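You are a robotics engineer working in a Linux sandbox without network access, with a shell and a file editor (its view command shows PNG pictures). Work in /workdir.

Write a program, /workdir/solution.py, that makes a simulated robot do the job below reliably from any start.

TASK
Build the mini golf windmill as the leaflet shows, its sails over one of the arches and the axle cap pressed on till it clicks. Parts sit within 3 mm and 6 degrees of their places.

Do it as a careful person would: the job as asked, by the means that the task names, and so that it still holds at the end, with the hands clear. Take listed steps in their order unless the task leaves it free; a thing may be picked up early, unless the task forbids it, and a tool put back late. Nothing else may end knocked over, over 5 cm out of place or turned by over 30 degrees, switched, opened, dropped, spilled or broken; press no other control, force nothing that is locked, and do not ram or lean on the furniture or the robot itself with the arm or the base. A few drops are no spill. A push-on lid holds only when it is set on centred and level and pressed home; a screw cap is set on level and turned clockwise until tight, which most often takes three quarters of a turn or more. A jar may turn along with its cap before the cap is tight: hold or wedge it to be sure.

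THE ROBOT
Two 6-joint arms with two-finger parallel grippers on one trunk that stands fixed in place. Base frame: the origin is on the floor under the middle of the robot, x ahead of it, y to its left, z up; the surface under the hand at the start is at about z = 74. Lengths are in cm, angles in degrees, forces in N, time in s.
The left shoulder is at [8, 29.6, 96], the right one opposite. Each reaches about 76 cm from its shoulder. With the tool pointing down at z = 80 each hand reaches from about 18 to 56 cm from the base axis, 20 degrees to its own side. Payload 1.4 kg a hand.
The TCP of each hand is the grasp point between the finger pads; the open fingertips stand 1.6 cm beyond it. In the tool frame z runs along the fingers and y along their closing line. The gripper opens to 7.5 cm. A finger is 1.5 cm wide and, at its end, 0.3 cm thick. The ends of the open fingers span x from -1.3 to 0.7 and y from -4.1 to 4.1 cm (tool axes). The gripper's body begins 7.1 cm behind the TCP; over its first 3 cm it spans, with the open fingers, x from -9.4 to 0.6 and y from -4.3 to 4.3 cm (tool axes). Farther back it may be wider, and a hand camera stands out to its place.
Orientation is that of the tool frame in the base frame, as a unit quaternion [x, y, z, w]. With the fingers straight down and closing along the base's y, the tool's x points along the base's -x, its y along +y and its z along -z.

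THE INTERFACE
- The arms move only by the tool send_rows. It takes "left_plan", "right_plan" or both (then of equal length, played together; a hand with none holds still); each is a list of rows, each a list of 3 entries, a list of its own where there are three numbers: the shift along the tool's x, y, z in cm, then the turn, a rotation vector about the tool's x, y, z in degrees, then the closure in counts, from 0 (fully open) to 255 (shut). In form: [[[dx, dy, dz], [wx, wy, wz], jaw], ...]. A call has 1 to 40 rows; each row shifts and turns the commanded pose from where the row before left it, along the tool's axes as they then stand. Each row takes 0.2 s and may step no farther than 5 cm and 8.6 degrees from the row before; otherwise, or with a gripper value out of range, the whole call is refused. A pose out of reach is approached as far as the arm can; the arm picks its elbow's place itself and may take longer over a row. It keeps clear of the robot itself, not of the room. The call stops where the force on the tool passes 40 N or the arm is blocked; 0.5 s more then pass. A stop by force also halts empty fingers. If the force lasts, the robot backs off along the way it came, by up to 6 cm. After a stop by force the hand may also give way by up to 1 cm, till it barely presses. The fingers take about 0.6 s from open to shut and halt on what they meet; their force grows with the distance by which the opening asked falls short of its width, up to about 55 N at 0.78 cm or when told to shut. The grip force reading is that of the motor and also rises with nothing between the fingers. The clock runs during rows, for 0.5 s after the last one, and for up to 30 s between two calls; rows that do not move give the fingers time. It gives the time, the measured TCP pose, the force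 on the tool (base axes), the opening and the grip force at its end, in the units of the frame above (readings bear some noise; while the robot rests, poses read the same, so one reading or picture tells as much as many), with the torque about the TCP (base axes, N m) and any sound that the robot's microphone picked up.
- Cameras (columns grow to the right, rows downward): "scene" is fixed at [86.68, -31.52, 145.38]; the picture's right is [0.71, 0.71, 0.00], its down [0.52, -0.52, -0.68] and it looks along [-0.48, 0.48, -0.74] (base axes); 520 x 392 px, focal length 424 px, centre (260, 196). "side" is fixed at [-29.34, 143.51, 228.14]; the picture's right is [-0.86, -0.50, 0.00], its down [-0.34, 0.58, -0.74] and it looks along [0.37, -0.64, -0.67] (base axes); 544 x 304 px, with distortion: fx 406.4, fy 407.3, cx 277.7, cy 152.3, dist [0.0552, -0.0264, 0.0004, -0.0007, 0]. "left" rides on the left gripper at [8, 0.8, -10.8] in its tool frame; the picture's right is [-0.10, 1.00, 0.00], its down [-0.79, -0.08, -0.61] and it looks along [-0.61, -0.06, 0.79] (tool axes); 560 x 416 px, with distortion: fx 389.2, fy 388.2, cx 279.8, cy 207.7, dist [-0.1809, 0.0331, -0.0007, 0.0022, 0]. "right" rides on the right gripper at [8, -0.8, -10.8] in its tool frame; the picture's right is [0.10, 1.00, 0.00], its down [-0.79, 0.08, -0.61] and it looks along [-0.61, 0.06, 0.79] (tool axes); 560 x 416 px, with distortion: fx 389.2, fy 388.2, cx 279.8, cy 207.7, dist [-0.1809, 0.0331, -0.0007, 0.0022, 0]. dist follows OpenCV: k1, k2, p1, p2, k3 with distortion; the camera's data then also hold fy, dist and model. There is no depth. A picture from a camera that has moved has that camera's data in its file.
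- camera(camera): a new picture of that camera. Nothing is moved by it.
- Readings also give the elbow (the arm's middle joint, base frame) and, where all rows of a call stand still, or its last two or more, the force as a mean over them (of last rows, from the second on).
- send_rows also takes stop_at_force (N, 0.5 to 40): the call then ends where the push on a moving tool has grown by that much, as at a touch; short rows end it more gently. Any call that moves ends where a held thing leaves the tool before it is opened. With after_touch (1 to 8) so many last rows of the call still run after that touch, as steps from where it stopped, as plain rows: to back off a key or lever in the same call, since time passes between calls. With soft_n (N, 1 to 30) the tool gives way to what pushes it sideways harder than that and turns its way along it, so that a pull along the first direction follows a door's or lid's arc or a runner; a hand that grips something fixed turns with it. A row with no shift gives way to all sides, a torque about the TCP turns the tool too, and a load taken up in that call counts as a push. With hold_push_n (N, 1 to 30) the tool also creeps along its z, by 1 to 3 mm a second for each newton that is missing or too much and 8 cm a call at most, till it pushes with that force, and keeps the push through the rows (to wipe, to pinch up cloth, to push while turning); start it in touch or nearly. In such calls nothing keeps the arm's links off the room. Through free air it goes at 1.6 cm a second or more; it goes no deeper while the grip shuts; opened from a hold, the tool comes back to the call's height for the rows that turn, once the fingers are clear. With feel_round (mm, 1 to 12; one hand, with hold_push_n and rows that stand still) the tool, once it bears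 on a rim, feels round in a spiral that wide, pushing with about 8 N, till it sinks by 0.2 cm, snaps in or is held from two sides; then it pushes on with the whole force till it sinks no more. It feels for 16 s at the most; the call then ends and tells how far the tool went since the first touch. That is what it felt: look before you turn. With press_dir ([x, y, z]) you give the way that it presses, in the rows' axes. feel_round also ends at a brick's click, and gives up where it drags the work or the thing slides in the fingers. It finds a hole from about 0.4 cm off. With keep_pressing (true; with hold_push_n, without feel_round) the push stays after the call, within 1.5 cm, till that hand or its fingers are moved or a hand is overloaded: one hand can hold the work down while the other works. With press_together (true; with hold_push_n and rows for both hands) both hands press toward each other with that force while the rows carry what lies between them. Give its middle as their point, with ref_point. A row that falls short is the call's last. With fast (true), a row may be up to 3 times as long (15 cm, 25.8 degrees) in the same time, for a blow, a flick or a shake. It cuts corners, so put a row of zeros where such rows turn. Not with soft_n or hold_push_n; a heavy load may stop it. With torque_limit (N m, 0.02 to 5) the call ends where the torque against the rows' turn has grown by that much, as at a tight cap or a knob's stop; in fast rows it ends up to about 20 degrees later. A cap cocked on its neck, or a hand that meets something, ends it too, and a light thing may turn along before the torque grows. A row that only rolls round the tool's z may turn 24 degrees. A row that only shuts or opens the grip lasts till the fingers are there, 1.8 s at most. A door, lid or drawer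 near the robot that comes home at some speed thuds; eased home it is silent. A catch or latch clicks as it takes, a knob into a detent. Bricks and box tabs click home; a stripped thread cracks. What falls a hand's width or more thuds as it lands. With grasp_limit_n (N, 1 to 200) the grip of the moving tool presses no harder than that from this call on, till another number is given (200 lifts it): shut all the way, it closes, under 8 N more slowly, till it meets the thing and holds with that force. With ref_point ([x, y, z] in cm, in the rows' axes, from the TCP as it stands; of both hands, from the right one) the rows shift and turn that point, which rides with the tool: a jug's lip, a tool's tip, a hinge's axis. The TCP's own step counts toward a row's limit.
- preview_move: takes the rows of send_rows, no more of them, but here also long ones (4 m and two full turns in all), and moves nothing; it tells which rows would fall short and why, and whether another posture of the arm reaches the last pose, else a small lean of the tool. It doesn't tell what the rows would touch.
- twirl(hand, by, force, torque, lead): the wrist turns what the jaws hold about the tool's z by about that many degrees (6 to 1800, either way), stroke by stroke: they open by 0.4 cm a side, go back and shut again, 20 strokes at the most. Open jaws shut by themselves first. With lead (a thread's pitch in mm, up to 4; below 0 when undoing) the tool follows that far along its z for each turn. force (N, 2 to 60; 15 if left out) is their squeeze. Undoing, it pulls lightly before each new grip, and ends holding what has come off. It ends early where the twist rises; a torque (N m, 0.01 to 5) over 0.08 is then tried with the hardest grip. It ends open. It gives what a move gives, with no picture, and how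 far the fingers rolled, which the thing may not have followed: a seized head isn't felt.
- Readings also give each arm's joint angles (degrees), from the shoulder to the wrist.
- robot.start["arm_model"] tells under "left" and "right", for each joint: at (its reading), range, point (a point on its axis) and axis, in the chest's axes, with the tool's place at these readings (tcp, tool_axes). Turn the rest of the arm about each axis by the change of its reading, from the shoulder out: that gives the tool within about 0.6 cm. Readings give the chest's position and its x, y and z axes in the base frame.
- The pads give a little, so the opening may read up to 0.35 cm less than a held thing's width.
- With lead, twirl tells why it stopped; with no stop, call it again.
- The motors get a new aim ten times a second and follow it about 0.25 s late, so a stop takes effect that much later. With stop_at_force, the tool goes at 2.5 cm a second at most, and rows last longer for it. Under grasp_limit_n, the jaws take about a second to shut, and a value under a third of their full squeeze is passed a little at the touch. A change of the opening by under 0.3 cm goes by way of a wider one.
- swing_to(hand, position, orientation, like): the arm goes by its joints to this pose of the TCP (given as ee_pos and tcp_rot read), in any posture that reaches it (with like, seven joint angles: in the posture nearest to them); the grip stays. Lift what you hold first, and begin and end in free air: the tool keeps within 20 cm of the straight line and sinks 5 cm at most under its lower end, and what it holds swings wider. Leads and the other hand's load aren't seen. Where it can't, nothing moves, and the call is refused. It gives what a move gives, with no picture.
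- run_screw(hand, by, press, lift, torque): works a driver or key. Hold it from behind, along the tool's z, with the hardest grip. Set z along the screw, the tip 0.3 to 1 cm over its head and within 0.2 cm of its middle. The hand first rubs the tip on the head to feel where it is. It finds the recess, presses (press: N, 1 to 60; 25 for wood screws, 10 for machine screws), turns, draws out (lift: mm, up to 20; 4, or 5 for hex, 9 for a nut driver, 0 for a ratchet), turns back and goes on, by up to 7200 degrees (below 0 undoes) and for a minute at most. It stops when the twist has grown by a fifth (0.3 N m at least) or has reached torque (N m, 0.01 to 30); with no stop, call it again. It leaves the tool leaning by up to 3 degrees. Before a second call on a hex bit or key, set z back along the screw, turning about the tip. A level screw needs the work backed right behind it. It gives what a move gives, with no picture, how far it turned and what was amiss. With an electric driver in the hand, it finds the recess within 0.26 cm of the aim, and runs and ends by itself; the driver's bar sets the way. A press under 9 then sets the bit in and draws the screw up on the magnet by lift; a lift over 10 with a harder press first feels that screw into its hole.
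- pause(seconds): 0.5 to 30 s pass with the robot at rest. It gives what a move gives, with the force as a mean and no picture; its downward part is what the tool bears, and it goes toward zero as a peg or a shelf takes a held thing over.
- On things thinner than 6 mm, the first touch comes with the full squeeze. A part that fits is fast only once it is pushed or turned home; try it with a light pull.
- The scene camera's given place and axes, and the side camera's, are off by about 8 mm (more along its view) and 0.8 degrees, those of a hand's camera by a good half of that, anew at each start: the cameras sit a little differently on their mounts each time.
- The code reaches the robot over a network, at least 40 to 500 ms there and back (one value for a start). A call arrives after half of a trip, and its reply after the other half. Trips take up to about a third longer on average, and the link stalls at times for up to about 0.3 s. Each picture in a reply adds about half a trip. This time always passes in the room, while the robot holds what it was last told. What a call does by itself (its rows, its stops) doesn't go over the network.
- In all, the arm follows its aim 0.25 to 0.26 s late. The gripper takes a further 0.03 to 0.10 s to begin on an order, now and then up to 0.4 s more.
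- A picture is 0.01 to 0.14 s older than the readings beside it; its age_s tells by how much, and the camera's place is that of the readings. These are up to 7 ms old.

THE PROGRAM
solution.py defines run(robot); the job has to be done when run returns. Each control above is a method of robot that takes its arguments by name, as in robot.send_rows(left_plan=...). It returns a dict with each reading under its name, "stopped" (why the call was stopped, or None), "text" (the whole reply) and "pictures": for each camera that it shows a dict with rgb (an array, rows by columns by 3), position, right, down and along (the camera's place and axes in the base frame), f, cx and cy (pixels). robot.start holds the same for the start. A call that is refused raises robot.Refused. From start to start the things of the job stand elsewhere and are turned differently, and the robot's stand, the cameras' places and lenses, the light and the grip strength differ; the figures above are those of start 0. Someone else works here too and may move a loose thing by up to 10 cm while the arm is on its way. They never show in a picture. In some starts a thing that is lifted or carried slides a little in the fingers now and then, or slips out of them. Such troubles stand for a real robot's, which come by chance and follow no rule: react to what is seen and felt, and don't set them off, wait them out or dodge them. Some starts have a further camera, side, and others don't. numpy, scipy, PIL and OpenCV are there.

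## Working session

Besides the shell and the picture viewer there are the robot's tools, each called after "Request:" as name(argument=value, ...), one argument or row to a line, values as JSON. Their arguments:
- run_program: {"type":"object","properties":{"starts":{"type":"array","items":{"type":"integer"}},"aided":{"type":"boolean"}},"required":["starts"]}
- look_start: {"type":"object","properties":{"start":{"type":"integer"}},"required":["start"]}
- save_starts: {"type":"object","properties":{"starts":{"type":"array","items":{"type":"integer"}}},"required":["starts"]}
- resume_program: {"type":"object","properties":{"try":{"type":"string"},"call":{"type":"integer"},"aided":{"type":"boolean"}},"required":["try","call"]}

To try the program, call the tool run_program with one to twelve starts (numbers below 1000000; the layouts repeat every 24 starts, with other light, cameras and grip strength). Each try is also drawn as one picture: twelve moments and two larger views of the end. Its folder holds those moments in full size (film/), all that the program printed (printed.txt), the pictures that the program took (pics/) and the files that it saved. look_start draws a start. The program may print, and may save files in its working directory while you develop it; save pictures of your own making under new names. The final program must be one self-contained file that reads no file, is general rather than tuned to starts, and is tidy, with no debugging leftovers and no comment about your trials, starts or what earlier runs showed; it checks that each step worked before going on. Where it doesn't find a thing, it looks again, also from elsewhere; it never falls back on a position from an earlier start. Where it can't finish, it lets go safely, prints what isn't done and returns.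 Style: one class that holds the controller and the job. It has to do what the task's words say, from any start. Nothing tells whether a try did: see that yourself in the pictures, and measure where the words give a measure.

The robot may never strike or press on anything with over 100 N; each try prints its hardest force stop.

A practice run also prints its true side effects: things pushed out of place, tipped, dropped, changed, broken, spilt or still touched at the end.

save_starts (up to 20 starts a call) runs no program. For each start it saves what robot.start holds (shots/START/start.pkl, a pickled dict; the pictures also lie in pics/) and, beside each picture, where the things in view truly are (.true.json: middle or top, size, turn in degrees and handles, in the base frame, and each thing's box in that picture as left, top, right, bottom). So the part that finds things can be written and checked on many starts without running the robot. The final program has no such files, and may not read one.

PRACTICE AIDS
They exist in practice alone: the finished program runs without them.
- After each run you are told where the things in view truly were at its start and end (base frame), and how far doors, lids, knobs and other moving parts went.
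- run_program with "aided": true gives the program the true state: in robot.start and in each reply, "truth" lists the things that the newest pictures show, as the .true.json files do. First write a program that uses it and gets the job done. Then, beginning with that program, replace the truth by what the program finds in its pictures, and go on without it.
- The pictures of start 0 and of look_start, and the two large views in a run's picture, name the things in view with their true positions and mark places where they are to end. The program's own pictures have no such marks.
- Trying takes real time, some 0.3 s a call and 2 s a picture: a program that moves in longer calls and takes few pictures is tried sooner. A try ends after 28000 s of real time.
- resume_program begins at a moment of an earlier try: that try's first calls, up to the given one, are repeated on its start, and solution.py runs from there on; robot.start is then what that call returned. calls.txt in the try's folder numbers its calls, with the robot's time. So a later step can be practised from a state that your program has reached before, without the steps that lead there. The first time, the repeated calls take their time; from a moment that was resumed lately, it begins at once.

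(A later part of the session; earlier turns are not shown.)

Request:
run_program(
  starts=[264,265,267,270,271,274,276,279,283,284,285,286],
)

```text
start 264: the program ran to its end; ended at 1154 s after 1134 calls; force stops 0; side effects: none; picture: runs/056_start264/film.png
truly, at the start (base frame, cm): plain mill wall middle [57.0, 32.0, 80.0], turned 0.0 degrees; arched mill wall middle [38.5, 29.0, 78.7], turned -90.0 degrees; plain mill wall middle [57.0, 26.0, 80.0], turned 0.0 degrees; arched mill wall middle [44.5, 29.0, 78.7], turned -90.0 degrees; mill deck middle [58.0, -10.5, 76.0], turned -90.0 degrees; tower tube middle [32.1, 30.2, 78.8], turned -145.0 degrees; mill head middle [39.2, 10.5, 78.9], turned -90.0 degrees; cork spacer middle [29.3, 22.8, 74.8], turned 83.0 degrees; sail cross middle [41.7, -12.0, 75.5], turned -84.0 degrees; yellow axle cap middle [36.2, 0.1, 75.2], turned -117.0 degrees; red t-shirt middle [45.2, -33.0, 76.2], its own corners (two of the hem, then the upper outer ends) [[40.1, -35.4, 74.3], [45.6, -32.4, 74.2], [48.4, -39.2, 74.1], [40.8, -21.5, 74.1]], the middle of its top edge [49.7, -29.5, 74.2], 22% lying open; green long-sleeved shirt middle [48.1, 50.1, 76.6], its own corners (two of the hem, then the upper outer ends) [[43.5, 49.5, 74.3], [43.0, 53.9, 74.1], [50.6, 56.2, 75.6], [56.0, 46.5, 74.4]], the middle of its top edge [51.4, 59.9, 74.2], 17% lying open
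truly, at the end (base frame, cm): plain mill wall middle [55.5, 12.7, 80.2], turned 0.0 degrees; arched mill wall middle [52.3, 8.9, 80.1], turned -90.0 degrees; plain mill wall middle [55.5, 5.1, 80.2], turned 0.0 degrees; arched mill wall middle [58.7, 8.9, 80.1], turned -90.0 degrees; mill deck middle [55.6, 8.9, 85.3], turned -90.0 degrees; tower tube middle [55.6, 8.9, 89.0], turned -178.0 degrees; mill head middle [53.3, 8.9, 95.3], turned -92.0 degrees; cork spacer middle [52.3, 9.0, 95.4], turned 88.0 degrees; sail cross middle [50.5, 9.0, 95.4], turned 88.0 degrees; yellow axle cap middle [48.8, 9.1, 95.5], turned 88.0 degrees; red t-shirt middle [45.2, -33.0, 76.2], its own corners (two of the hem, then the upper outer ends) [[40.1, -35.4, 74.3], [45.6, -32.4, 74.2], [48.4, -39.2, 74.1], [40.8, -21.5, 74.1]], the middle of its top edge [49.7, -29.5, 74.2], 22% lying open; green long-sleeved shirt middle [48.1, 50.1, 76.6], its own corners (two of the hem, then the upper outer ends) [[43.5, 49.5, 74.3], [43.0, 53.9, 74.1], [50.6, 56.2, 75.6], [56.0, 46.5, 74.4]], the middle of its top edge [51.4, 59.9, 74.2], 17% lying open; windmill work board middle [49.0, 9.0, 75.5], turned -90.0 degrees; windmill base middle [55.5, 9.0, 75.5], turned -90.0 degrees; folded t-shirt middle [71.1, -30.0, 77.1], turned -89.0 degrees; folded t-shirt middle [71.0, -30.9, 75.0], turned -91.0 degrees
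FOUND first arched wall [ 9.58 -0.    2.41] [-0.01 -0.    1.  ] False 
RETRY tube 2.2 [2.25 0.29 2.28]
FOUND tube [ 6.33  0.12 15.06] [-0. -0.  1.] True 
SOUND heard: snap
SKEW 0.6 [-0.25 -0.09]
SKEW 2.1 [-0.02 -0.09]
The windmill is built.
t 1154.3 cpu 85

start 265: the program ran to its end; ended at 1121 s after 899 calls; force stops 0; side effects: none; picture: runs/056_start265/film.png
truly, at the start (base frame, cm): plain mill wall middle [47.0, 12.0, 80.0], turned 0.0 degrees; arched mill wall middle [28.5, 9.0, 78.7], turned -90.0 degrees; plain mill wall middle [47.0, 6.0, 80.0], turned 0.0 degrees; arched mill wall middle [34.5, 9.0, 78.7], turned -90.0 degrees; mill deck middle [48.0, -30.5, 76.0], turned -90.0 degrees; tower tube middle [31.4, -2.3, 79.1], turned 89.0 degrees; mill head middle [29.2, -9.5, 78.9], turned -90.0 degrees; cork spacer middle [32.1, -17.8, 75.4], turned 10.0 degrees; sail cross middle [32.5, -30.0, 75.5], turned -90.0 degrees; yellow axle cap middle [24.2, -4.1, 75.2], turned 98.0 degrees; green long-sleeved shirt middle [38.1, 30.1, 76.6], its own corners (two of the hem, then the upper outer ends) [[33.5, 29.5, 74.3], [33.0, 33.9, 74.1], [40.6, 36.2, 75.6], [46.0, 26.5, 74.4]], the middle of its top edge [41.4, 39.9, 74.2], 17% lying open; windmill base middle [45.5, -11.0, 75.5], turned -90.0 degrees; windmill work board middle [39.0, -11.0, 75.5], turned -90.0 degrees; windmill leaflet middle [68.6, -15.5, 87.3], turned -99.0 degrees; red t-shirt middle [35.2, -53.0, 76.2], its own corners (two of the hem, then the upper outer ends) [[30.1, -55.4, 74.3], [35.6, -52.4, 74.2], [38.4, -59.2, 74.1], [30.8, -41.5, 74.1]], the middle of its top edge [39.7, -49.5, 74.2], 22% lying open; folded t-shirt middle [61.1, -50.0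, 77.1], turned -89.0 degrees
truly, at the end (base frame, cm): plain mill wall middle [45.6, -7.2, 80.2], turned 0.0 degrees; arched mill wall middle [42.3, -11.0, 80.1], turned -90.0 degrees; plain mill wall middle [45.6, -14.8, 80.2], turned 0.0 degrees; arched mill wall middle [48.7, -11.0, 80.1], turned -90.0 degrees; mill deck middle [45.6, -11.0, 85.3], turned -90.0 degrees; tower tube middle [45.6, -11.0, 89.0], turned 27.0 degrees; mill head middle [43.2, -11.0, 95.3], turned -90.0 degrees; cork spacer middle [42.2, -11.0, 95.4], turned -90.0 degrees; sail cross middle [40.5, -11.0, 95.4], turned -91.0 degrees; yellow axle cap middle [38.8, -11.0, 95.5], turned 90.0 degrees; green long-sleeved shirt middle [38.1, 30.1, 76.6], its own corners (two of the hem, then the upper outer ends) [[33.5, 29.5, 74.3], [33.0, 33.9, 74.1], [40.6, 36.2, 75.6], [46.0, 26.5, 74.4]], the middle of its top edge [41.4, 39.9, 74.2], 17% lying open; red t-shirt middle [35.2, -53.0, 76.2], its own corners (two of the hem, then the upper outer ends) [[30.1, -55.4, 74.3], [35.6, -52.4, 74.2], [38.4, -59.2, 74.1], [30.8, -41.5, 74.1]], the middle of its top edge [39.7, -49.5, 74.2], 22% lying open; windmill base middle [45.5, -11.0, 75.5], turned -90.0 degrees; folded t-shirt middle [61.1, -50.0, 77.1], turned -89.0 degrees; folded t-shirt middle [61.0, -50.9, 75.0], turned -91.0 degrees; windmill work board middle [39.0, -11.0, 75.5], turned -90.0 degrees
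SOUND heard: snap
SKEW -0.2 [-0.07 -0.11]
The windmill is built.
t 1121.0 cpu 75

start 267: the program ran to its end; ended at 1348 s after 1137 calls; force stops 0; side effects: none; picture: runs/056_start267/film.png
truly, at the start (base frame, cm): plain mill wall middle [52.0, 27.0, 80.0], turned 0.0 degrees; arched mill wall middle [33.5, 24.0, 78.7], turned -90.0 degrees; plain mill wall middle [52.0, 21.0, 80.0], turned 0.0 degrees; arched mill wall middle [39.5, 24.0, 78.7], turned -90.0 degrees; mill deck middle [53.0, -15.5, 76.0], turned -90.0 degrees; tower tube middle [32.9, 37.5, 78.5], turned 59.0 degrees; mill head middle [34.2, 5.5, 78.9], turned -90.0 degrees; cork spacer middle [25.6, -2.3, 74.8], turned 162.0 degrees; sail cross middle [33.2, -16.8, 75.5], turned -2.0 degrees; yellow axle cap middle [35.1, 12.5, 75.2], turned 2.0 degrees; windmill work board middle [44.0, 4.0, 75.5], turned -90.0 degrees; windmill base middle [50.5, 4.0, 75.5], turned -90.0 degrees; green long-sleeved shirt middle [43.1, 45.1, 76.6], its own corners (two of the hem, then the upper outer ends) [[38.5, 44.5, 74.3], [38.0, 48.9, 74.1], [45.6, 51.2, 75.6], [51.0, 41.5, 74.4]], the middle of its top edge [46.4, 54.9, 74.2], 17% lying open; red t-shirt middle [40.2, -38.0, 76.2], its own corners (two of the hem, then the upper outer ends) [[35.1, -40.4, 74.3], [40.6, -37.4, 74.2], [43.4, -44.2, 74.1], [35.8, -26.5, 74.1]], the middle of its top edge [44.7, -34.5, 74.2], 22% lying open
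truly, at the end (base frame, cm): plain mill wall middle [50.6, 7.8, 80.2], turned 0.0 degrees; arched mill wall middle [47.4, 4.0, 80.1], turned -90.0 degrees; plain mill wall middle [50.6, 0.2, 80.2], turned 0.0 degrees; arched mill wall middle [53.7, 4.0, 80.1], turned -90.0 degrees; mill deck middle [50.6, 4.0, 85.3], turned -90.0 degrees; tower tube middle [50.6, 4.0, 89.0], turned -59.0 degrees; mill head middle [48.3, 4.0, 95.3], turned -88.0 degrees; cork spacer middle [47.3, 3.9, 95.4], turned 92.0 degrees; sail cross middle [45.6, 3.9, 95.4], turned -88.0 degrees; yellow axle cap middle [43.9, 3.8, 95.5], turned -88.0 degrees; red t-shirt middle [40.2, -38.0, 76.2], its own corners (two of the hem, then the upper outer ends) [[35.1, -40.4, 74.3], [40.6, -37.4, 74.2], [43.4, -44.2, 74.1], [35.8, -26.5, 74.1]], the middle of its top edge [44.7, -34.5, 74.2], 22% lying open; green long-sleeved shirt middle [43.1, 45.1, 76.6], its own corners (two of the hem, then the upper outer ends) [[38.5, 44.5, 74.3], [38.0, 48.9, 74.1], [45.6, 51.2, 75.6], [51.0, 41.5, 74.4]], the middle of its top edge [46.4, 54.9, 74.2], 17% lying open; windmill work board middle [44.0, 4.0, 75.5], turned -90.0 degrees; folded t-shirt middle [66.1, -35.0, 77.1], turned -89.0 degrees; folded t-shirt middle [66.0, -35.9, 75.0], turned -91.0 degrees; windmill base middle [50.5, 4.0, 75.5], turned -90.0 degrees
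RETRY first arched wall 3.75 [3.91 0.26 1.76]
RETRY deck 1.2 [1.33 0.21 1.59]
FOUND head [ 6.54  0.   19.55] [0. 0. 1.] True 
Setback: the head doesn't sit as it should
SKEW 2.2 False
FOUND head [ 6.63  0.04 19.44] [ 0. -0.  1.] True 
SKEW 2.0 False
SOUND heard: snap
SKEW -1.6 [-0.21  0.05]
The windmill is built.
t 1347.6 cpu 100

start 270: the program ran to its end; ended at 1133 s after 990 calls; force stops 0; side effects: none; picture: runs/056_start270/film.png
truly, at the start (base frame, cm): plain mill wall middle [47.0, 27.0, 80.0], turned 0.0 degrees; arched mill wall middle [28.5, 24.0, 78.7], turned -90.0 degrees; plain mill wall middle [47.0, 21.0, 80.0], turned 0.0 degrees; arched mill wall middle [34.5, 24.0, 78.7], turned -90.0 degrees; mill deck middle [48.0, -15.5, 76.0], turned -90.0 degrees; tower tube middle [53.6, 33.3, 78.8], turned 33.0 degrees; mill head middle [29.2, 5.5, 78.9], turned -90.0 degrees; cork spacer middle [21.0, -7.8, 74.8], turned 16.0 degrees; sail cross middle [32.5, -15.0, 75.5], turned -90.0 degrees; yellow axle cap middle [21.9, -0.6, 74.6], turned -153.0 degrees; green long-sleeved shirt middle [38.1, 45.1, 76.6], its own corners (two of the hem, then the upper outer ends) [[33.5, 44.5, 74.3], [33.0, 48.9, 74.1], [40.6, 51.2, 75.6], [46.0, 41.5, 74.4]], the middle of its top edge [41.4, 54.9, 74.2], 17% lying open; windmill base middle [45.5, 4.0, 75.5], turned -90.0 degrees; windmill work board middle [39.0, 4.0, 75.5], turned -90.0 degrees; red t-shirt middle [35.2, -38.0, 76.2], its own corners (two of the hem, then the upper outer ends) [[30.1, -40.4, 74.3], [35.6, -37.4, 74.2], [38.4, -44.2, 74.1], [30.8, -26.5, 74.1]], the middle of its top edge [39.7, -34.5, 74.2], 22% lying open
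truly, at the end (base frame, cm): plain mill wall middle [45.5, 7.8, 80.2], turned 0.0 degrees; arched mill wall middle [42.3, 4.0, 80.1], turned -90.0 degrees; plain mill wall middle [45.5, 0.2, 80.2], turned 0.0 degrees; arched mill wall middle [48.7, 4.0, 80.1], turned -90.0 degrees; mill deck middle [45.6, 4.0, 85.3], turned -90.0 degrees; tower tube middle [45.6, 3.9, 89.0], turned -23.0 degrees; mill head middle [43.3, 3.9, 95.3], turned -90.0 degrees; cork spacer middle [42.2, 3.9, 95.4], turned 90.0 degrees; sail cross middle [40.5, 3.9, 95.4], turned 90.0 degrees; yellow axle cap middle [38.8, 3.9, 95.5], turned 90.0 degrees; red t-shirt middle [35.2, -38.0, 76.2], its own corners (two of the hem, then the upper outer ends) [[30.1, -40.4, 74.3], [35.6, -37.4, 74.2], [38.4, -44.2, 74.1], [30.8, -26.5, 74.1]], the middle of its top edge [39.7, -34.5, 74.2], 22% lying open; green long-sleeved shirt middle [38.1, 45.1, 76.6], its own corners (two of the hem, then the upper outer ends) [[33.5, 44.5, 74.3], [33.0, 48.9, 74.1], [40.6, 51.2, 75.6], [46.0, 41.5, 74.4]], the middle of its top edge [41.4, 54.9, 74.2], 17% lying open; folded t-shirt middle [61.1, -35.0, 77.1], turned -89.0 degrees; folded t-shirt middle [61.0, -35.9, 75.0], turned -91.0 degrees; windmill work board middle [39.0, 4.0, 75.5], turned -90.0 degrees; windmill base middle [45.5, 4.0, 75.5], turned -90.0 degrees
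RETRY first plain wall 1.1 [1.1  0.22 0.6 ]
SOUND heard: snap
SKEW -0.5 [-0.13  0.02]
The windmill is built.
t 1133.0 cpu 80

start 271: the program ran to its end; ended at 1180 s after 1155 calls; force stops 0; side effects: none; picture: runs/056_start271/film.png
truly, at the start (base frame, cm): plain mill wall middle [57.0, 17.0, 80.0], turned 0.0 degrees; arched mill wall middle [38.5, 14.0, 78.7], turned -90.0 degrees; plain mill wall middle [57.0, 11.0, 80.0], turned 0.0 degrees; arched mill wall middle [44.5, 14.0, 78.7], turned -90.0 degrees; mill deck middle [58.0, -25.5, 76.0], turned -90.0 degrees; tower tube middle [37.0, -10.7, 79.1], turned 2.0 degrees; mill head middle [39.2, -4.5, 78.9], turned -90.0 degrees; cork spacer middle [43.8, -11.5, 75.4], turned -161.0 degrees; sail cross middle [42.5, -25.0, 75.5], turned -90.0 degrees; yellow axle cap middle [31.6, -29.7, 74.6], turned -83.0 degrees; green long-sleeved shirt middle [48.1, 35.1, 76.6], its own corners (two of the hem, then the upper outer ends) [[43.5, 34.5, 74.3], [43.0, 38.9, 74.1], [50.6, 41.2, 75.6], [56.0, 31.5, 74.4]], the middle of its top edge [51.4, 44.9, 74.2], 17% lying open; windmill work board middle [49.0, -6.0, 75.5], turned -90.0 degrees; windmill base middle [55.5, -6.0, 75.5], turned -90.0 degrees; red t-shirt middle [45.2, -48.0, 76.2], its own corners (two of the hem, then the upper outer ends) [[40.1, -50.4, 74.3], [45.6, -47.4, 74.2], [48.4, -54.2, 74.1], [40.8, -36.5, 74.1]], the middle of its top edge [49.7, -44.5, 74.2], 22% lying open
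truly, at the end (base frame, cm): plain mill wall middle [55.5, -2.2, 80.2], turned 0.0 degrees; arched mill wall middle [52.4, -5.9, 80.1], turned -90.0 degrees; plain mill wall middle [55.5, -9.7, 80.2], turned 0.0 degrees; arched mill wall middle [58.7, -5.9, 80.1], turned -90.0 degrees; mill deck middle [55.6, -6.0, 85.3], turned -90.0 degrees; tower tube middle [55.6, -6.0, 89.0], turned -48.0 degrees; mill head middle [53.2, -6.1, 95.3], turned -89.0 degrees; cork spacer middle [52.2, -6.1, 95.4], turned -89.0 degrees; sail cross middle [50.5, -6.1, 95.4], turned 89.0 degrees; yellow axle cap middle [48.8, -6.1, 95.5], turned -89.0 degrees; green long-sleeved shirt middle [48.1, 35.1, 76.6], its own corners (two of the hem, then the upper outer ends) [[43.5, 34.5, 74.3], [43.0, 38.9, 74.1], [50.6, 41.2, 75.6], [56.0, 31.5, 74.4]], the middle of its top edge [51.4, 44.9, 74.2], 17% lying open; red t-shirt middle [45.2, -48.0, 76.2], its own corners (two of the hem, then the upper outer ends) [[40.1, -50.4, 74.3], [45.6, -47.4, 74.2], [48.4, -54.2, 74.1], [40.8, -36.5, 74.1]], the middle of its top edge [49.7, -44.5, 74.2], 22% lying open; windmill base middle [55.5, -6.0, 75.5], turned -90.0 degrees; folded t-shirt middle [71.1, -45.0, 77.1], turned -89.0 degrees
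RETRY first plain wall 1.1 [1.13 0.23 0.84]
RETRY first plain wall 1.1 [1.13 0.29 0.93]
RETRY first plain wall 1.1 [1.12 0.25 0.49]
Setback: the left arm has no free way
FOUND second plain wall [ 8.03 23.01  2.18] [0. 0. 1.] True 
RETRY deck 1.2 [1.27 0.21 4.13]
SOUND heard: snap
SKEW -1.0 [-0.12  0.09]
The windmill is built.
t 1180.1 cpu 84

start 274: the program ran to its end; ended at 1110 s after 986 calls; force stops 0; side effects: none; picture: runs/056_start274/film.png
truly, at the start (base frame, cm): plain mill wall middle [52.0, 22.0, 80.0], turned 0.0 degrees; arched mill wall middle [33.5, 19.0, 78.7], turned -90.0 degrees; plain mill wall middle [52.0, 16.0, 80.0], turned 0.0 degrees; arched mill wall middle [39.5, 19.0, 78.7], turned -90.0 degrees; mill deck middle [53.0, -20.5, 76.0], turned -90.0 degrees; tower tube middle [33.9, 7.1, 79.1], turned 162.0 degrees; mill head middle [34.2, 0.5, 78.9], turned -90.0 degrees; cork spacer middle [32.5, -6.0, 75.4], turned -90.0 degrees; sail cross middle [37.5, -20.0, 75.5], turned -90.0 degrees; yellow axle cap middle [27.1, 7.2, 74.6], turned -91.0 degrees; green long-sleeved shirt middle [43.1, 40.1, 76.6], its own corners (two of the hem, then the upper outer ends) [[38.5, 39.5, 74.3], [38.0, 43.9, 74.1], [45.6, 46.2, 75.6], [51.0, 36.5, 74.4]], the middle of its top edge [46.4, 49.9, 74.2], 17% lying open; windmill base middle [50.5, -1.0, 75.5], turned -90.0 degrees; windmill work board middle [44.0, -1.0, 75.5], turned -90.0 degrees; red t-shirt middle [40.2, -43.0, 76.2], its own corners (two of the hem, then the upper outer ends) [[35.1, -45.4, 74.3], [40.6, -42.4, 74.2], [43.4, -49.2, 74.1], [35.8, -31.5, 74.1]], the middle of its top edge [44.7, -39.5, 74.2], 22% lying open; windmill leaflet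 middle [72.3, -3.9, 87.3], turned -92.0 degrees
truly, at the end (base frame, cm): plain mill wall middle [50.6, 2.8, 80.2], turned 0.0 degrees; arched mill wall middle [47.3, -1.0, 80.1], turned -90.0 degrees; plain mill wall middle [50.6, -4.8, 80.2], turned 0.0 degrees; arched mill wall middle [53.7, -1.0, 80.1], turned -90.0 degrees; mill deck middle [50.6, -1.0, 85.3], turned -91.0 degrees; tower tube middle [50.6, -1.0, 89.0], turned 92.0 degrees; mill head middle [48.3, -0.9, 95.3], turned -90.0 degrees; cork spacer middle [47.3, -0.9, 95.4], turned -90.0 degrees; sail cross middle [45.5, -0.9, 95.4], turned 91.0 degrees; yellow axle cap middle [43.8, -0.9, 95.5], turned -90.0 degrees; green long-sleeved shirt middle [43.1, 40.1, 76.6], its own corners (two of the hem, then the upper outer ends) [[38.5, 39.5, 74.3], [38.0, 43.9, 74.1], [45.6, 46.2, 75.6], [51.0, 36.5, 74.4]], the middle of its top edge [46.4, 49.9, 74.2], 17% lying open; red t-shirt middle [40.2, -43.0, 76.2], its own corners (two of the hem, then the upper outer ends) [[35.1, -45.4, 74.3], [40.6, -42.4, 74.2], [43.4, -49.2, 74.1], [35.8, -31.5, 74.1]], the middle of its top edge [44.7, -39.5, 74.2], 22% lying open; folded t-shirt middle [66.1, -40.0, 77.1], turned -89.0 degrees; folded t-shirt middle [66.0, -40.9, 75.0], turned -91.0 degrees; windmill work board middle [44.0, -1.0, 75.5], turned -90.0 degrees
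Setback: the sail cross isn't seen where it was
FOUND sail cross [  3.42 -20.19   0.68] [0. 0. 1.] False 
SOUND heard: snap
SKEW 0.5 [-0.13 -0.14]
The windmill is built.
t 1109.5 cpu 88

start 276: the program ran to its end; ended at 1220 s after 917 calls; force stops 0; side effects: none; picture: runs/056_start276/film.png
truly, at the start (base frame, cm): plain mill wall middle [42.0, 32.0, 80.0], turned 0.0 degrees; arched mill wall middle [23.5, 29.0, 78.7], turned -90.0 degrees; plain mill wall middle [42.0, 26.0, 80.0], turned 0.0 degrees; arched mill wall middle [29.5, 29.0, 78.7], turned -90.0 degrees; mill deck middle [43.0, -10.5, 76.0], turned -90.0 degrees; tower tube middle [23.3, 17.8, 79.1], turned 51.0 degrees; mill head middle [24.2, 10.5, 78.9], turned -90.0 degrees; cork spacer middle [17.2, 17.1, 74.8], turned 174.0 degrees; sail cross middle [27.5, -10.0, 75.5], turned -90.0 degrees; yellow axle cap middle [20.2, 5.0, 75.2], turned 109.0 degrees; windmill work board middle [34.0, 9.0, 75.5], turned -90.0 degrees; windmill base middle [40.5, 9.0, 75.5], turned -90.0 degrees; green long-sleeved shirt middle [33.1, 50.1, 76.6], its own corners (two of the hem, then the upper outer ends) [[28.5, 49.5, 74.3], [28.0, 53.9, 74.1], [35.6, 56.2, 75.6], [41.0, 46.5, 74.4]], the middle of its top edge [36.4, 59.9, 74.2], 17% lying open; red t-shirt middle [30.2, -33.0, 76.2], its own corners (two of the hem, then the upper outer ends) [[25.1, -35.3, 74.3], [30.6, -32.4, 74.2], [33.4, -39.2, 74.1], [25.8, -21.5, 74.1]], the middle of its top edge [34.7, -29.5, 74.2], 22% lying open; windmill leaflet middle [63.9, 10.4, 87.3], turned -97.0 degrees; folded t-shirt middle [56.1, -30.0, 77.1], turned -89.0 degrees
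truly, at the end (base frame, cm): plain mill wall middle [40.6, 12.8, 80.2], turned 0.0 degrees; arched mill wall middle [37.4, 9.0, 80.1], turned -90.0 degrees; plain mill wall middle [40.6, 5.2, 80.2], turned 0.0 degrees; arched mill wall middle [43.7, 9.0, 80.1], turned -90.0 degrees; mill deck middle [40.6, 9.0, 85.3], turned -90.0 degrees; tower tube middle [40.6, 9.0, 89.0], turned -14.0 degrees; mill head middle [38.3, 9.0, 95.3], turned -88.0 degrees; cork spacer middle [37.3, 8.9, 95.4], turned 92.0 degrees; sail cross middle [35.5, 8.9, 95.4], turned 92.0 degrees; yellow axle cap middle [33.8, 8.8, 95.5], turned 92.0 degrees; red t-shirt middle [30.2, -33.0, 76.2], its own corners (two of the hem, then the upper outer ends) [[25.1, -35.3, 74.3], [30.6, -32.4, 74.2], [33.4, -39.2, 74.1], [25.8, -21.5, 74.1]], the middle of its top edge [34.7, -29.5, 74.2], 22% lying open; green long-sleeved shirt middle [33.1, 50.1, 76.6], its own corners (two of the hem, then the upper outer ends) [[28.5, 49.5, 74.3], [28.0, 53.9, 74.1], [35.6, 56.2, 75.6], [41.0, 46.5, 74.4]], the middle of its top edge [36.4, 59.9, 74.2], 17% lying open; folded t-shirt middle [56.1, -30.0, 77.1], turned -89.0 degrees; windmill work board middle [34.0, 9.0, 75.5], turned -90.0 degrees; folded t-shirt middle [56.0, -30.8, 75.0], turned -91.0 degrees; windmill base middle [40.5, 9.0, 75.5], turned -90.0 degrees
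SOUND heard: snap
SKEW -1.7 [-0.14  0.08]
The windmill is built.
t 1219.7 cpu 75

start 279: the program ran to its end; ended at 1042 s after 987 calls; force stops 0; side effects: none; picture: runs/056_start279/film.png
truly, at the start (base frame, cm): plain mill wall middle [52.0, 12.0, 80.0], turned 0.0 degrees; arched mill wall middle [33.5, 9.0, 78.7], turned -90.0 degrees; plain mill wall middle [52.0, 6.0, 80.0], turned 0.0 degrees; arched mill wall middle [39.5, 9.0, 78.7], turned -90.0 degrees; mill deck middle [53.0, -30.5, 76.0], turned -90.0 degrees; tower tube middle [29.4, -2.9, 79.1], turned 179.0 degrees; mill head middle [34.2, -9.5, 78.9], turned -90.0 degrees; cork spacer middle [36.3, -17.6, 75.4], turned 50.0 degrees; sail cross middle [37.5, -30.0, 75.5], turned -90.0 degrees; yellow axle cap middle [40.8, -3.2, 75.2], turned 94.0 degrees; green long-sleeved shirt middle [43.1, 30.1, 76.6], its own corners (two of the hem, then the upper outer ends) [[38.5, 29.5, 74.3], [38.0, 33.9, 74.1], [45.6, 36.2, 75.6], [51.0, 26.5, 74.4]], the middle of its top edge [46.4, 39.9, 74.2], 17% lying open; windmill base middle [50.5, -11.0, 75.5], turned -90.0 degrees; windmill work board middle [44.0, -11.0, 75.5], turned -90.0 degrees; red t-shirt middle [40.2, -53.0, 76.2], its own corners (two of the hem, then the upper outer ends) [[35.1, -55.4, 74.3], [40.6, -52.4, 74.2], [43.4, -59.2, 74.1], [35.8, -41.5, 74.1]], the middle of its top edge [44.7, -49.5, 74.2], 22% lying open; windmill leaflet middle [72.6, -8.4, 87.3], turned -83.0 degrees
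truly, at the end (base frame, cm): plain mill wall middle [50.6, -7.2, 80.2], turned 0.0 degrees; arched mill wall middle [47.4, -11.0, 80.1], turned -90.0 degrees; plain mill wall middle [50.6, -14.8, 80.2], turned 0.0 degrees; arched mill wall middle [53.8, -11.0, 80.1], turned -90.0 degrees; mill deck middle [50.6, -11.0, 85.3], turned -90.0 degrees; tower tube middle [50.6, -11.0, 89.0], turned 88.0 degrees; mill head middle [48.3, -11.0, 95.3], turned -89.0 degrees; cork spacer middle [47.3, -11.0, 95.4], turned 91.0 degrees; sail cross middle [45.5, -11.1, 95.4], turned -89.0 degrees; yellow axle cap middle [43.8, -11.1, 95.5], turned 91.0 degrees; green long-sleeved shirt middle [43.1, 30.1, 76.6], its own corners (two of the hem, then the upper outer ends) [[38.5, 29.5, 74.3], [38.0, 33.9, 74.1], [45.6, 36.2, 75.6], [51.0, 26.5, 74.4]], the middle of its top edge [46.4, 39.9, 74.2], 17% lying open; red t-shirt middle [40.2, -53.0, 76.2], its own corners (two of the hem, then the upper outer ends) [[35.1, -55.4, 74.3], [40.6, -52.4, 74.2], [43.4, -59.2, 74.1], [35.8, -41.5, 74.1]], the middle of its top edge [44.7, -49.5, 74.2], 22% lying open; windmill base middle [50.5, -11.0, 75.5], turned -90.0 degrees; windmill work board middle [44.0, -11.0, 75.5], turned -90.0 degrees; folded t-shirt middle [66.1, -50.0, 77.1], turned -89.0 degrees; folded t-shirt middle [66.0, -50.9, 75.0], turned -91.0 degrees
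RETRY second plain wall 1.1 [1.09 0.13 0.71]
SOUND heard: snap
SKEW -1.1 [-0.08 -0.  ]
The windmill is built.
t 1041.8 cpu 78

start 283: the program ran to its end; ended at 1167 s after 985 calls; force stops 0; side effects: none; picture: runs/056_start283/film.png
truly, at the start (base frame, cm): plain mill wall middle [52.0, 17.0, 80.0], turned 0.0 degrees; arched mill wall middle [33.5, 14.0, 78.7], turned -90.0 degrees; plain mill wall middle [52.0, 11.0, 80.0], turned 0.0 degrees; arched mill wall middle [39.5, 14.0, 78.7], turned -90.0 degrees; mill deck middle [53.0, -25.5, 76.0], turned -90.0 degrees; tower tube middle [26.4, 12.8, 78.5], turned 133.0 degrees; mill head middle [34.2, -4.5, 78.9], turned -90.0 degrees; cork spacer middle [39.3, 23.0, 74.8], turned -178.0 degrees; sail cross middle [37.5, -25.0, 75.5], turned -90.0 degrees; yellow axle cap middle [25.9, -20.9, 74.6], turned -3.0 degrees; windmill work board middle [44.0, -6.0, 75.5], turned -90.0 degrees; windmill base middle [50.5, -6.0, 75.5], turned -90.0 degrees; green long-sleeved shirt middle [43.1, 35.1, 76.6], its own corners (two of the hem, then the upper outer ends) [[38.5, 34.5, 74.3], [38.0, 38.9, 74.1], [45.6, 41.2, 75.6], [51.0, 31.5, 74.4]], the middle of its top edge [46.4, 44.9, 74.2], 17% lying open; red t-shirt middle [40.2, -48.0, 76.2], its own corners (two of the hem, then the upper outer ends) [[35.1, -50.4, 74.3], [40.6, -47.4, 74.2], [43.4, -54.2, 74.1], [35.8, -36.5, 74.1]], the middle of its top edge [44.7, -44.5, 74.2], 22% lying open
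truly, at the end (base frame, cm): plain mill wall middle [50.6, -2.2, 80.2], turned 0.0 degrees; arched mill wall middle [47.3, -6.1, 80.1], turned -90.0 degrees; plain mill wall middle [50.6, -9.8, 80.2], turned 0.0 degrees; arched mill wall middle [53.7, -6.0, 80.1], turned -90.0 degrees; mill deck middle [50.6, -6.1, 85.3], turned -90.0 degrees; tower tube middle [50.6, -6.1, 89.0], turned 78.0 degrees; mill head middle [48.3, -6.1, 95.3], turned -90.0 degrees; cork spacer middle [47.3, -6.1, 95.4], turned -90.0 degrees; sail cross middle [45.6, -6.1, 95.4], turned -90.0 degrees; yellow axle cap middle [43.9, -6.1, 95.5], turned -90.0 degrees; green long-sleeved shirt middle [43.1, 35.1, 76.6], its own corners (two of the hem, then the upper outer ends) [[38.5, 34.5, 74.3], [38.0, 38.9, 74.1], [45.6, 41.2, 75.6], [51.0, 31.5, 74.4]], the middle of its top edge [46.4, 44.9, 74.2], 17% lying open; red t-shirt middle [40.2, -48.0, 76.2], its own corners (two of the hem, then the upper outer ends) [[35.1, -50.4, 74.3], [40.6, -47.4, 74.2], [43.4, -54.2, 74.1], [35.8, -36.5, 74.1]], the middle of its top edge [44.7, -44.5, 74.2], 22% lying open; folded t-shirt middle [66.1, -45.0, 77.1], turned -89.0 degrees; folded t-shirt middle [66.0, -45.9, 75.0], turned -91.0 degrees; windmill base middle [50.5, -6.0, 75.5], turned -90.0 degrees
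FOUND head [ 6.47  0.03 19.53] [ 0.   -0.01  1.  ] True 
Setback: the head doesn't sit as it should
SKEW 0.4 False
FOUND head [ 6.48  0.01 19.54] [ 0. -0.  1.] True 
SKEW 0.4 False
Setback: the spacer isn't seen where it was
FOUND spacer [-4.72 28.96  0.8 ] [0.01 0.   1.  ] True 
SOUND heard: snap
SKEW 0.7 [-0.18  0.05]
Not done: head.
t 1166.8 cpu 94

start 284: the program ran to its end; ended at 1023 s after 966 calls; force stops 0; side effects: none; picture: runs/056_start284/film.png
truly, at the start (base frame, cm): plain mill wall middle [57.0, 32.0, 80.0], turned 0.0 degrees; arched mill wall middle [38.5, 29.0, 78.7], turned -90.0 degrees; plain mill wall middle [57.0, 26.0, 80.0], turned 0.0 degrees; arched mill wall middle [44.5, 29.0, 78.7], turned -90.0 degrees; mill deck middle [58.0, -10.5, 76.0], turned -90.0 degrees; tower tube middle [44.0, 17.4, 79.1], turned 82.0 degrees; mill head middle [39.2, 10.5, 78.9], turned -90.0 degrees; cork spacer middle [30.6, 17.0, 74.8], turned -78.0 degrees; sail cross middle [42.5, -10.0, 75.5], turned -90.0 degrees; yellow axle cap middle [31.0, 0.7, 74.6], turned -106.0 degrees; green long-sleeved shirt middle [48.1, 50.1, 76.6], its own corners (two of the hem, then the upper outer ends) [[43.5, 49.5, 74.3], [43.0, 53.9, 74.1], [50.6, 56.2, 75.6], [56.0, 46.5, 74.4]], the middle of its top edge [51.4, 59.9, 74.2], 17% lying open; red t-shirt middle [45.2, -33.0, 76.2], its own corners (two of the hem, then the upper outer ends) [[40.1, -35.4, 74.3], [45.6, -32.4, 74.2], [48.4, -39.2, 74.1], [40.8, -21.5, 74.1]], the middle of its top edge [49.7, -29.5, 74.2], 22% lying open; windmill work board middle [49.0, 9.0, 75.5], turned -90.0 degrees; windmill base middle [55.5, 9.0, 75.5], turned -90.0 degrees
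truly, at the end (base frame, cm): plain mill wall middle [55.5, 12.7, 80.2], turned 0.0 degrees; arched mill wall middle [52.3, 8.9, 80.1], turned -90.0 degrees; plain mill wall middle [55.5, 5.1, 80.2], turned 0.0 degrees; arched mill wall middle [58.7, 9.0, 80.1], turned -90.0 degrees; mill deck middle [55.4, 8.9, 85.3], turned -90.0 degrees; tower tube middle [55.4, 8.9, 89.0], turned 126.0 degrees; mill head middle [53.0, 8.9, 95.3], turned -91.0 degrees; cork spacer middle [52.0, 8.9, 95.4], turned -92.0 degrees; sail cross middle [50.3, 8.9, 95.4], turned 87.0 degrees; yellow axle cap middle [48.6, 9.0, 95.5], turned 89.0 degrees; red t-shirt middle [45.2, -33.0, 76.2], its own corners (two of the hem, then the upper outer ends) [[40.1, -35.4, 74.3], [45.6, -32.4, 74.2], [48.4, -39.2, 74.1], [40.8, -21.5, 74.1]], the middle of its top edge [49.7, -29.5, 74.2], 22% lying open; green long-sleeved shirt middle [48.1, 50.1, 76.6], its own corners (two of the hem, then the upper outer ends) [[43.5, 49.5, 74.3], [43.0, 53.9, 74.1], [50.6, 56.2, 75.6], [56.0, 46.5, 74.4]], the middle of its top edge [51.4, 59.9, 74.2], 17% lying open; windmill work board middle [49.0, 9.0, 75.5], turned -90.0 degrees; windmill base middle [55.5, 9.0, 75.5], turned -90.0 degrees; folded t-shirt middle [71.1, -30.0, 77.1], turned -89.0 degrees; folded t-shirt middle [71.0, -30.9, 75.0], turned -91.0 degrees
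RETRY first arched wall 3.75 [4.03 0.35 1.04]
SOUND heard: snap
SKEW 1.4 [ 0.07 -0.03]
The windmill is built.
t 1023.1 cpu 77

start 285: the program ran to its end; ended at 1019 s after 995 calls; force stops 0; side effects: none; picture: runs/056_start285/film.png
truly, at the start (base frame, cm): plain mill wall middle [47.0, 17.0, 80.0], turned 0.0 degrees; arched mill wall middle [28.5, 14.0, 78.7], turned -90.0 degrees; plain mill wall middle [47.0, 11.0, 80.0], turned 0.0 degrees; arched mill wall middle [34.5, 14.0, 78.7], turned -90.0 degrees; mill deck middle [48.0, -25.5, 76.0], turned -90.0 degrees; tower tube middle [56.5, 19.5, 78.8], turned -170.0 degrees; mill head middle [29.2, -4.5, 78.9], turned -90.0 degrees; cork spacer middle [21.6, -13.1, 74.8], turned -167.0 degrees; sail cross middle [32.5, -25.0, 75.5], turned -90.0 degrees; yellow axle cap middle [30.4, -13.1, 75.2], turned -108.0 degrees; green long-sleeved shirt middle [38.1, 35.1, 76.6], its own corners (two of the hem, then the upper outer ends) [[33.5, 34.5, 74.3], [33.0, 38.9, 74.1], [40.6, 41.2, 75.6], [46.0, 31.5, 74.4]], the middle of its top edge [41.4, 44.9, 74.2], 17% lying open; windmill base middle [45.5, -6.0, 75.5], turned -90.0 degrees; red t-shirt middle [35.2, -48.0, 76.2], its own corners (two of the hem, then the upper outer ends) [[30.1, -50.4, 74.3], [35.6, -47.4, 74.2], [38.4, -54.2, 74.1], [30.8, -36.5, 74.1]], the middle of its top edge [39.7, -44.5, 74.2], 22% lying open; windmill work board middle [39.0, -6.0, 75.5], turned -90.0 degrees; windmill leaflet middle [67.5, -6.7, 87.3], turned -85.0 degrees; folded t-shirt middle [61.1, -45.0, 77.1], turned -89.0 degrees
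truly, at the end (base frame, cm): plain mill wall middle [45.6, -2.2, 80.2], turned 0.0 degrees; arched mill wall middle [42.4, -6.0, 80.1], turned -90.0 degrees; plain mill wall middle [45.6, -9.8, 80.2], turned 0.0 degrees; arched mill wall middle [48.8, -6.0, 80.1], turned -90.0 degrees; mill deck middle [45.7, -6.1, 85.3], turned -90.0 degrees; tower tube middle [45.7, -6.1, 89.0], turned 158.0 degrees; mill head middle [43.4, -6.1, 95.3], turned -90.0 degrees; cork spacer middle [42.4, -6.1, 95.4], turned -90.0 degrees; sail cross middle [40.6, -6.1, 95.4], turned -90.0 degrees; yellow axle cap middle [38.9, -6.1, 95.5], turned -90.0 degrees; green long-sleeved shirt middle [38.1, 35.1, 76.6], its own corners (two of the hem, then the upper outer ends) [[33.5, 34.5, 74.3], [33.0, 38.9, 74.1], [40.6, 41.2, 75.6], [46.0, 31.5, 74.4]], the middle of its top edge [41.4, 44.9, 74.2], 17% lying open; red t-shirt middle [35.2, -48.0, 76.2], its own corners (two of the hem, then the upper outer ends) [[30.1, -50.4, 74.3], [35.6, -47.4, 74.2], [38.4, -54.2, 74.1], [30.8, -36.5, 74.1]], the middle of its top edge [39.7, -44.5, 74.2], 22% lying open; folded t-shirt middle [61.1, -45.0, 77.1], turned -89.0 degrees; folded t-shirt middle [61.0, -45.9, 75.0], turned -91.0 degrees; windmill base middle [45.5, -6.0, 75.5], turned -90.0 degrees; windmill work board middle [39.0, -6.0, 75.5], turned -90.0 degrees
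RETRY deck 1.2 [1.22 0.01 0.27]
Setback: the sail cross hasn't gone onto the axle
SOUND heard: snap
SKEW 0.1 [-0.19  0.06]
The windmill is built.
t 1019.0 cpu 78

start 286: the program ran to its end; ended at 1191 s after 1024 calls; force stops 0; side effects: none; picture: runs/056_start286/film.png
truly, at the start (base frame, cm): plain mill wall middle [52.0, 17.0, 80.0], turned 0.0 degrees; arched mill wall middle [33.5, 14.0, 78.7], turned -90.0 degrees; plain mill wall middle [52.0, 11.0, 80.0], turned 0.0 degrees; arched mill wall middle [39.5, 14.0, 78.7], turned -90.0 degrees; mill deck middle [53.0, -25.5, 76.0], turned -90.0 degrees; tower tube middle [35.7, 4.7, 79.1], turned -94.0 degrees; mill head middle [34.2, -4.5, 78.9], turned -90.0 degrees; cork spacer middle [27.0, 16.5, 74.8], turned 88.0 degrees; sail cross middle [32.1, -24.4, 75.5], turned -84.0 degrees; yellow axle cap middle [44.6, -23.6, 75.2], turned -136.0 degrees; green long-sleeved shirt middle [43.1, 35.1, 76.6], its own corners (two of the hem, then the upper outer ends) [[38.5, 34.5, 74.3], [38.0, 38.9, 74.1], [45.6, 41.2, 75.6], [51.0, 31.5, 74.4]], the middle of its top edge [46.4, 44.9, 74.2], 17% lying open; windmill base middle [50.5, -6.0, 75.5], turned -90.0 degrees; red t-shirt middle [40.2, -48.0, 76.2], its own corners (two of the hem, then the upper outer ends) [[35.1, -50.4, 74.3], [40.6, -47.4, 74.2], [43.4, -54.2, 74.1], [35.8, -36.5, 74.1]], the middle of its top edge [44.7, -44.5, 74.2], 22% lying open; windmill work board middle [44.0, -6.0, 75.5], turned -90.0 degrees; windmill leaflet middle [73.3, -10.7, 87.3], turned -86.0 degrees
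truly, at the end (base frame, cm): plain mill wall middle [50.6, -2.2, 80.2], turned 0.0 degrees; arched mill wall middle [47.3, -6.0, 80.1], turned -90.0 degrees; plain mill wall middle [50.6, -9.8, 80.2], turned 0.0 degrees; arched mill wall middle [53.7, -6.0, 80.1], turned -90.0 degrees; mill deck middle [50.6, -6.0, 85.3], turned -90.0 degrees; tower tube middle [50.7, -6.0, 89.0], turned -139.0 degrees; mill head middle [48.3, -6.0, 95.3], turned -91.0 degrees; cork spacer middle [47.3, -6.0, 95.4], turned 89.0 degrees; sail cross middle [45.6, -5.9, 95.4], turned -91.0 degrees; yellow axle cap middle [43.9, -5.9, 95.5], turned -91.0 degrees; green long-sleeved shirt middle [43.1, 35.1, 76.6], its own corners (two of the hem, then the upper outer ends) [[38.5, 34.5, 74.3], [38.0, 38.9, 74.1], [45.6, 41.2, 75.6], [51.0, 31.5, 74.4]], the middle of its top edge [46.4, 44.9, 74.2], 17% lying open; red t-shirt middle [40.2, -48.0, 76.2], its own corners (two of the hem, then the upper outer ends) [[35.1, -50.4, 74.3], [40.6, -47.4, 74.2], [43.4, -54.2, 74.1], [35.8, -36.5, 74.1]], the middle of its top edge [44.7, -44.5, 74.2], 22% lying open; folded t-shirt middle [66.1, -45.0, 77.1], turned -89.0 degrees; folded t-shirt middle [66.0, -45.9, 75.0], turned -91.0 degrees; windmill base middle [50.5, -6.0, 75.5], turned -90.0 degrees
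RETRY first arched wall 3.75 [4.18 0.28 0.23]
SOUND heard: snap
SKEW 2.1 [-0.24 -0.21]
SKEW 0.5 [-0.12 -0.15]
The windmill is built.
t 1191.3 cpu 85
```

```bash
cd /workdir && ls runs | tail -15 && cat lg.sh && ./lg.sh 056_start283 0 9999 'inspect|sits head|RESULT|FOUND' 220
```

```text
055_start259
055_start261
055_start262
056_start264
056_start265
056_start267
056_start270
056_start271
056_start274
056_start276
056_start279
056_start283
056_start284
056_start285
056_start286
#!/bin/bash
# lg.sh RUN from to pattern
awk -v a=$2 -v b=$3 '$2>=a && $2<=b' $(ls -d /workdir/runs/$1 | tail -1)/log.txt | grep -E "${4:-.}" | sed -E 's/^. +([0-9]+) +[0-9]+ +/\1 /; s/ +/ /g; s/\[ /[/g; s/ \]/]/g; s/(^|[^0-9])0\.([0-9])/\1.\2/g' | cut -c1-${5:-190}
114 RESULT first plain wall [.02 .06 .15] 
182 RESULT second plain wall [-.03 .02 .32] 
279 RESULT first arched wall [.01 .08 1.03] 
382 RESULT second arched wall [-0. .02 .09] 
449 RESULT deck [.07 .13 .4] 
526 RESULT tube [0. .07 .38] 
600 sits head .96/221 [.32 .06 .63] skew .2 
619 FOUND head [6.47 .03 19.53] [0. -.01 1.] True 
634 inspect base False .96/302 [-.01 -.01 .01 .1 .08 -.11]
634 inspect first plain wall False .96/95 [.01 0. -.02 -.01 .22 .11]
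634 inspect second plain wall False .85/77 [.05 .15 -.06 .53 .08 2.2]
634 inspect first arched wall False .00/26 [-.08 -.03 .14 -.61 .19 .17]
634 inspect second arched wall False .93/123 [.01 -0. -0. -.1 .17 .41]
634 inspect deck False .95/333 [.02 .02 -.02 .03 -.01 .16]
634 inspect tube False .80/121 [-0. 0. .07 -.02 .13 -.04]
646 FOUND head [6.48 .01 19.54] [0. -0. 1.] True 
646 RESULT head [.21 .16 .33] 
661 inspect base False .79/360 [0. -.01 0. -.07 .23 -.26]
661 inspect first plain wall False .93/79 [-.02 .09 -.02 .56 -.21 .85]
661 inspect second plain wall False .86/69 [0. .03 -.3 -.11 -.7 .59]
661 inspect first arched wall False .00/42 [-.01 .02 .02 .01 .01 .23]
661 inspect second arched wall False .85/84 [.01 -.01 -.05 .13 -.06 .37]
661 inspect deck False .94/366 [-.01 -.03 -.03 .26 -.26 .3]
661 inspect tube False .97/83 [-.02 .04 .04 -.28 -.21 .2]
661 inspect head False .92/289 [-.01 .04 .02 -.11 .23 -.23]
689 FOUND spacer [-4.72 28.96 .8] [.01 0. 1.] True 
776 RESULT spacer [.01 .06 .46] 
867 RESULT sail cross [.11 .04 .54] 
968 RESULT cap [.01 .07 .68] 
983 inspect base False .86/291 [-.01 -.03 .01 .07 -.13 -.05]
983 inspect first plain wall False .95/79 [.04 .05 -0. .24 .04 .15]
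983 inspect second plain wall False .00/54 [-.01 .06 -.03 .21 .48 .31]
983 inspect first arched wall False .00/17 [-.01 .03 -.05 -.11 .11 .63]
983 inspect second arched wall False .94/97 [.05 .01 .03 -.05 -.17 .23]
983 inspect deck False .96/286 [.05 .03 -.01 .05 .06 .06]
983 inspect tube False .87/62 [-.03 .02 -.56 -.26 -1.18 .36]
983 inspect head False .85/105 [.13 .01 .57 .29 1.15 -.42]
983 inspect spacer False .38/19 [.29 .12 .54 .31 .45 -.6]
983 inspect sail cross False .90/578 [.17 .02 .64 .04 1.23 -.24]
983 inspect cap False .94/100 [.14 .03 .73 .06 .86 -.67]
```

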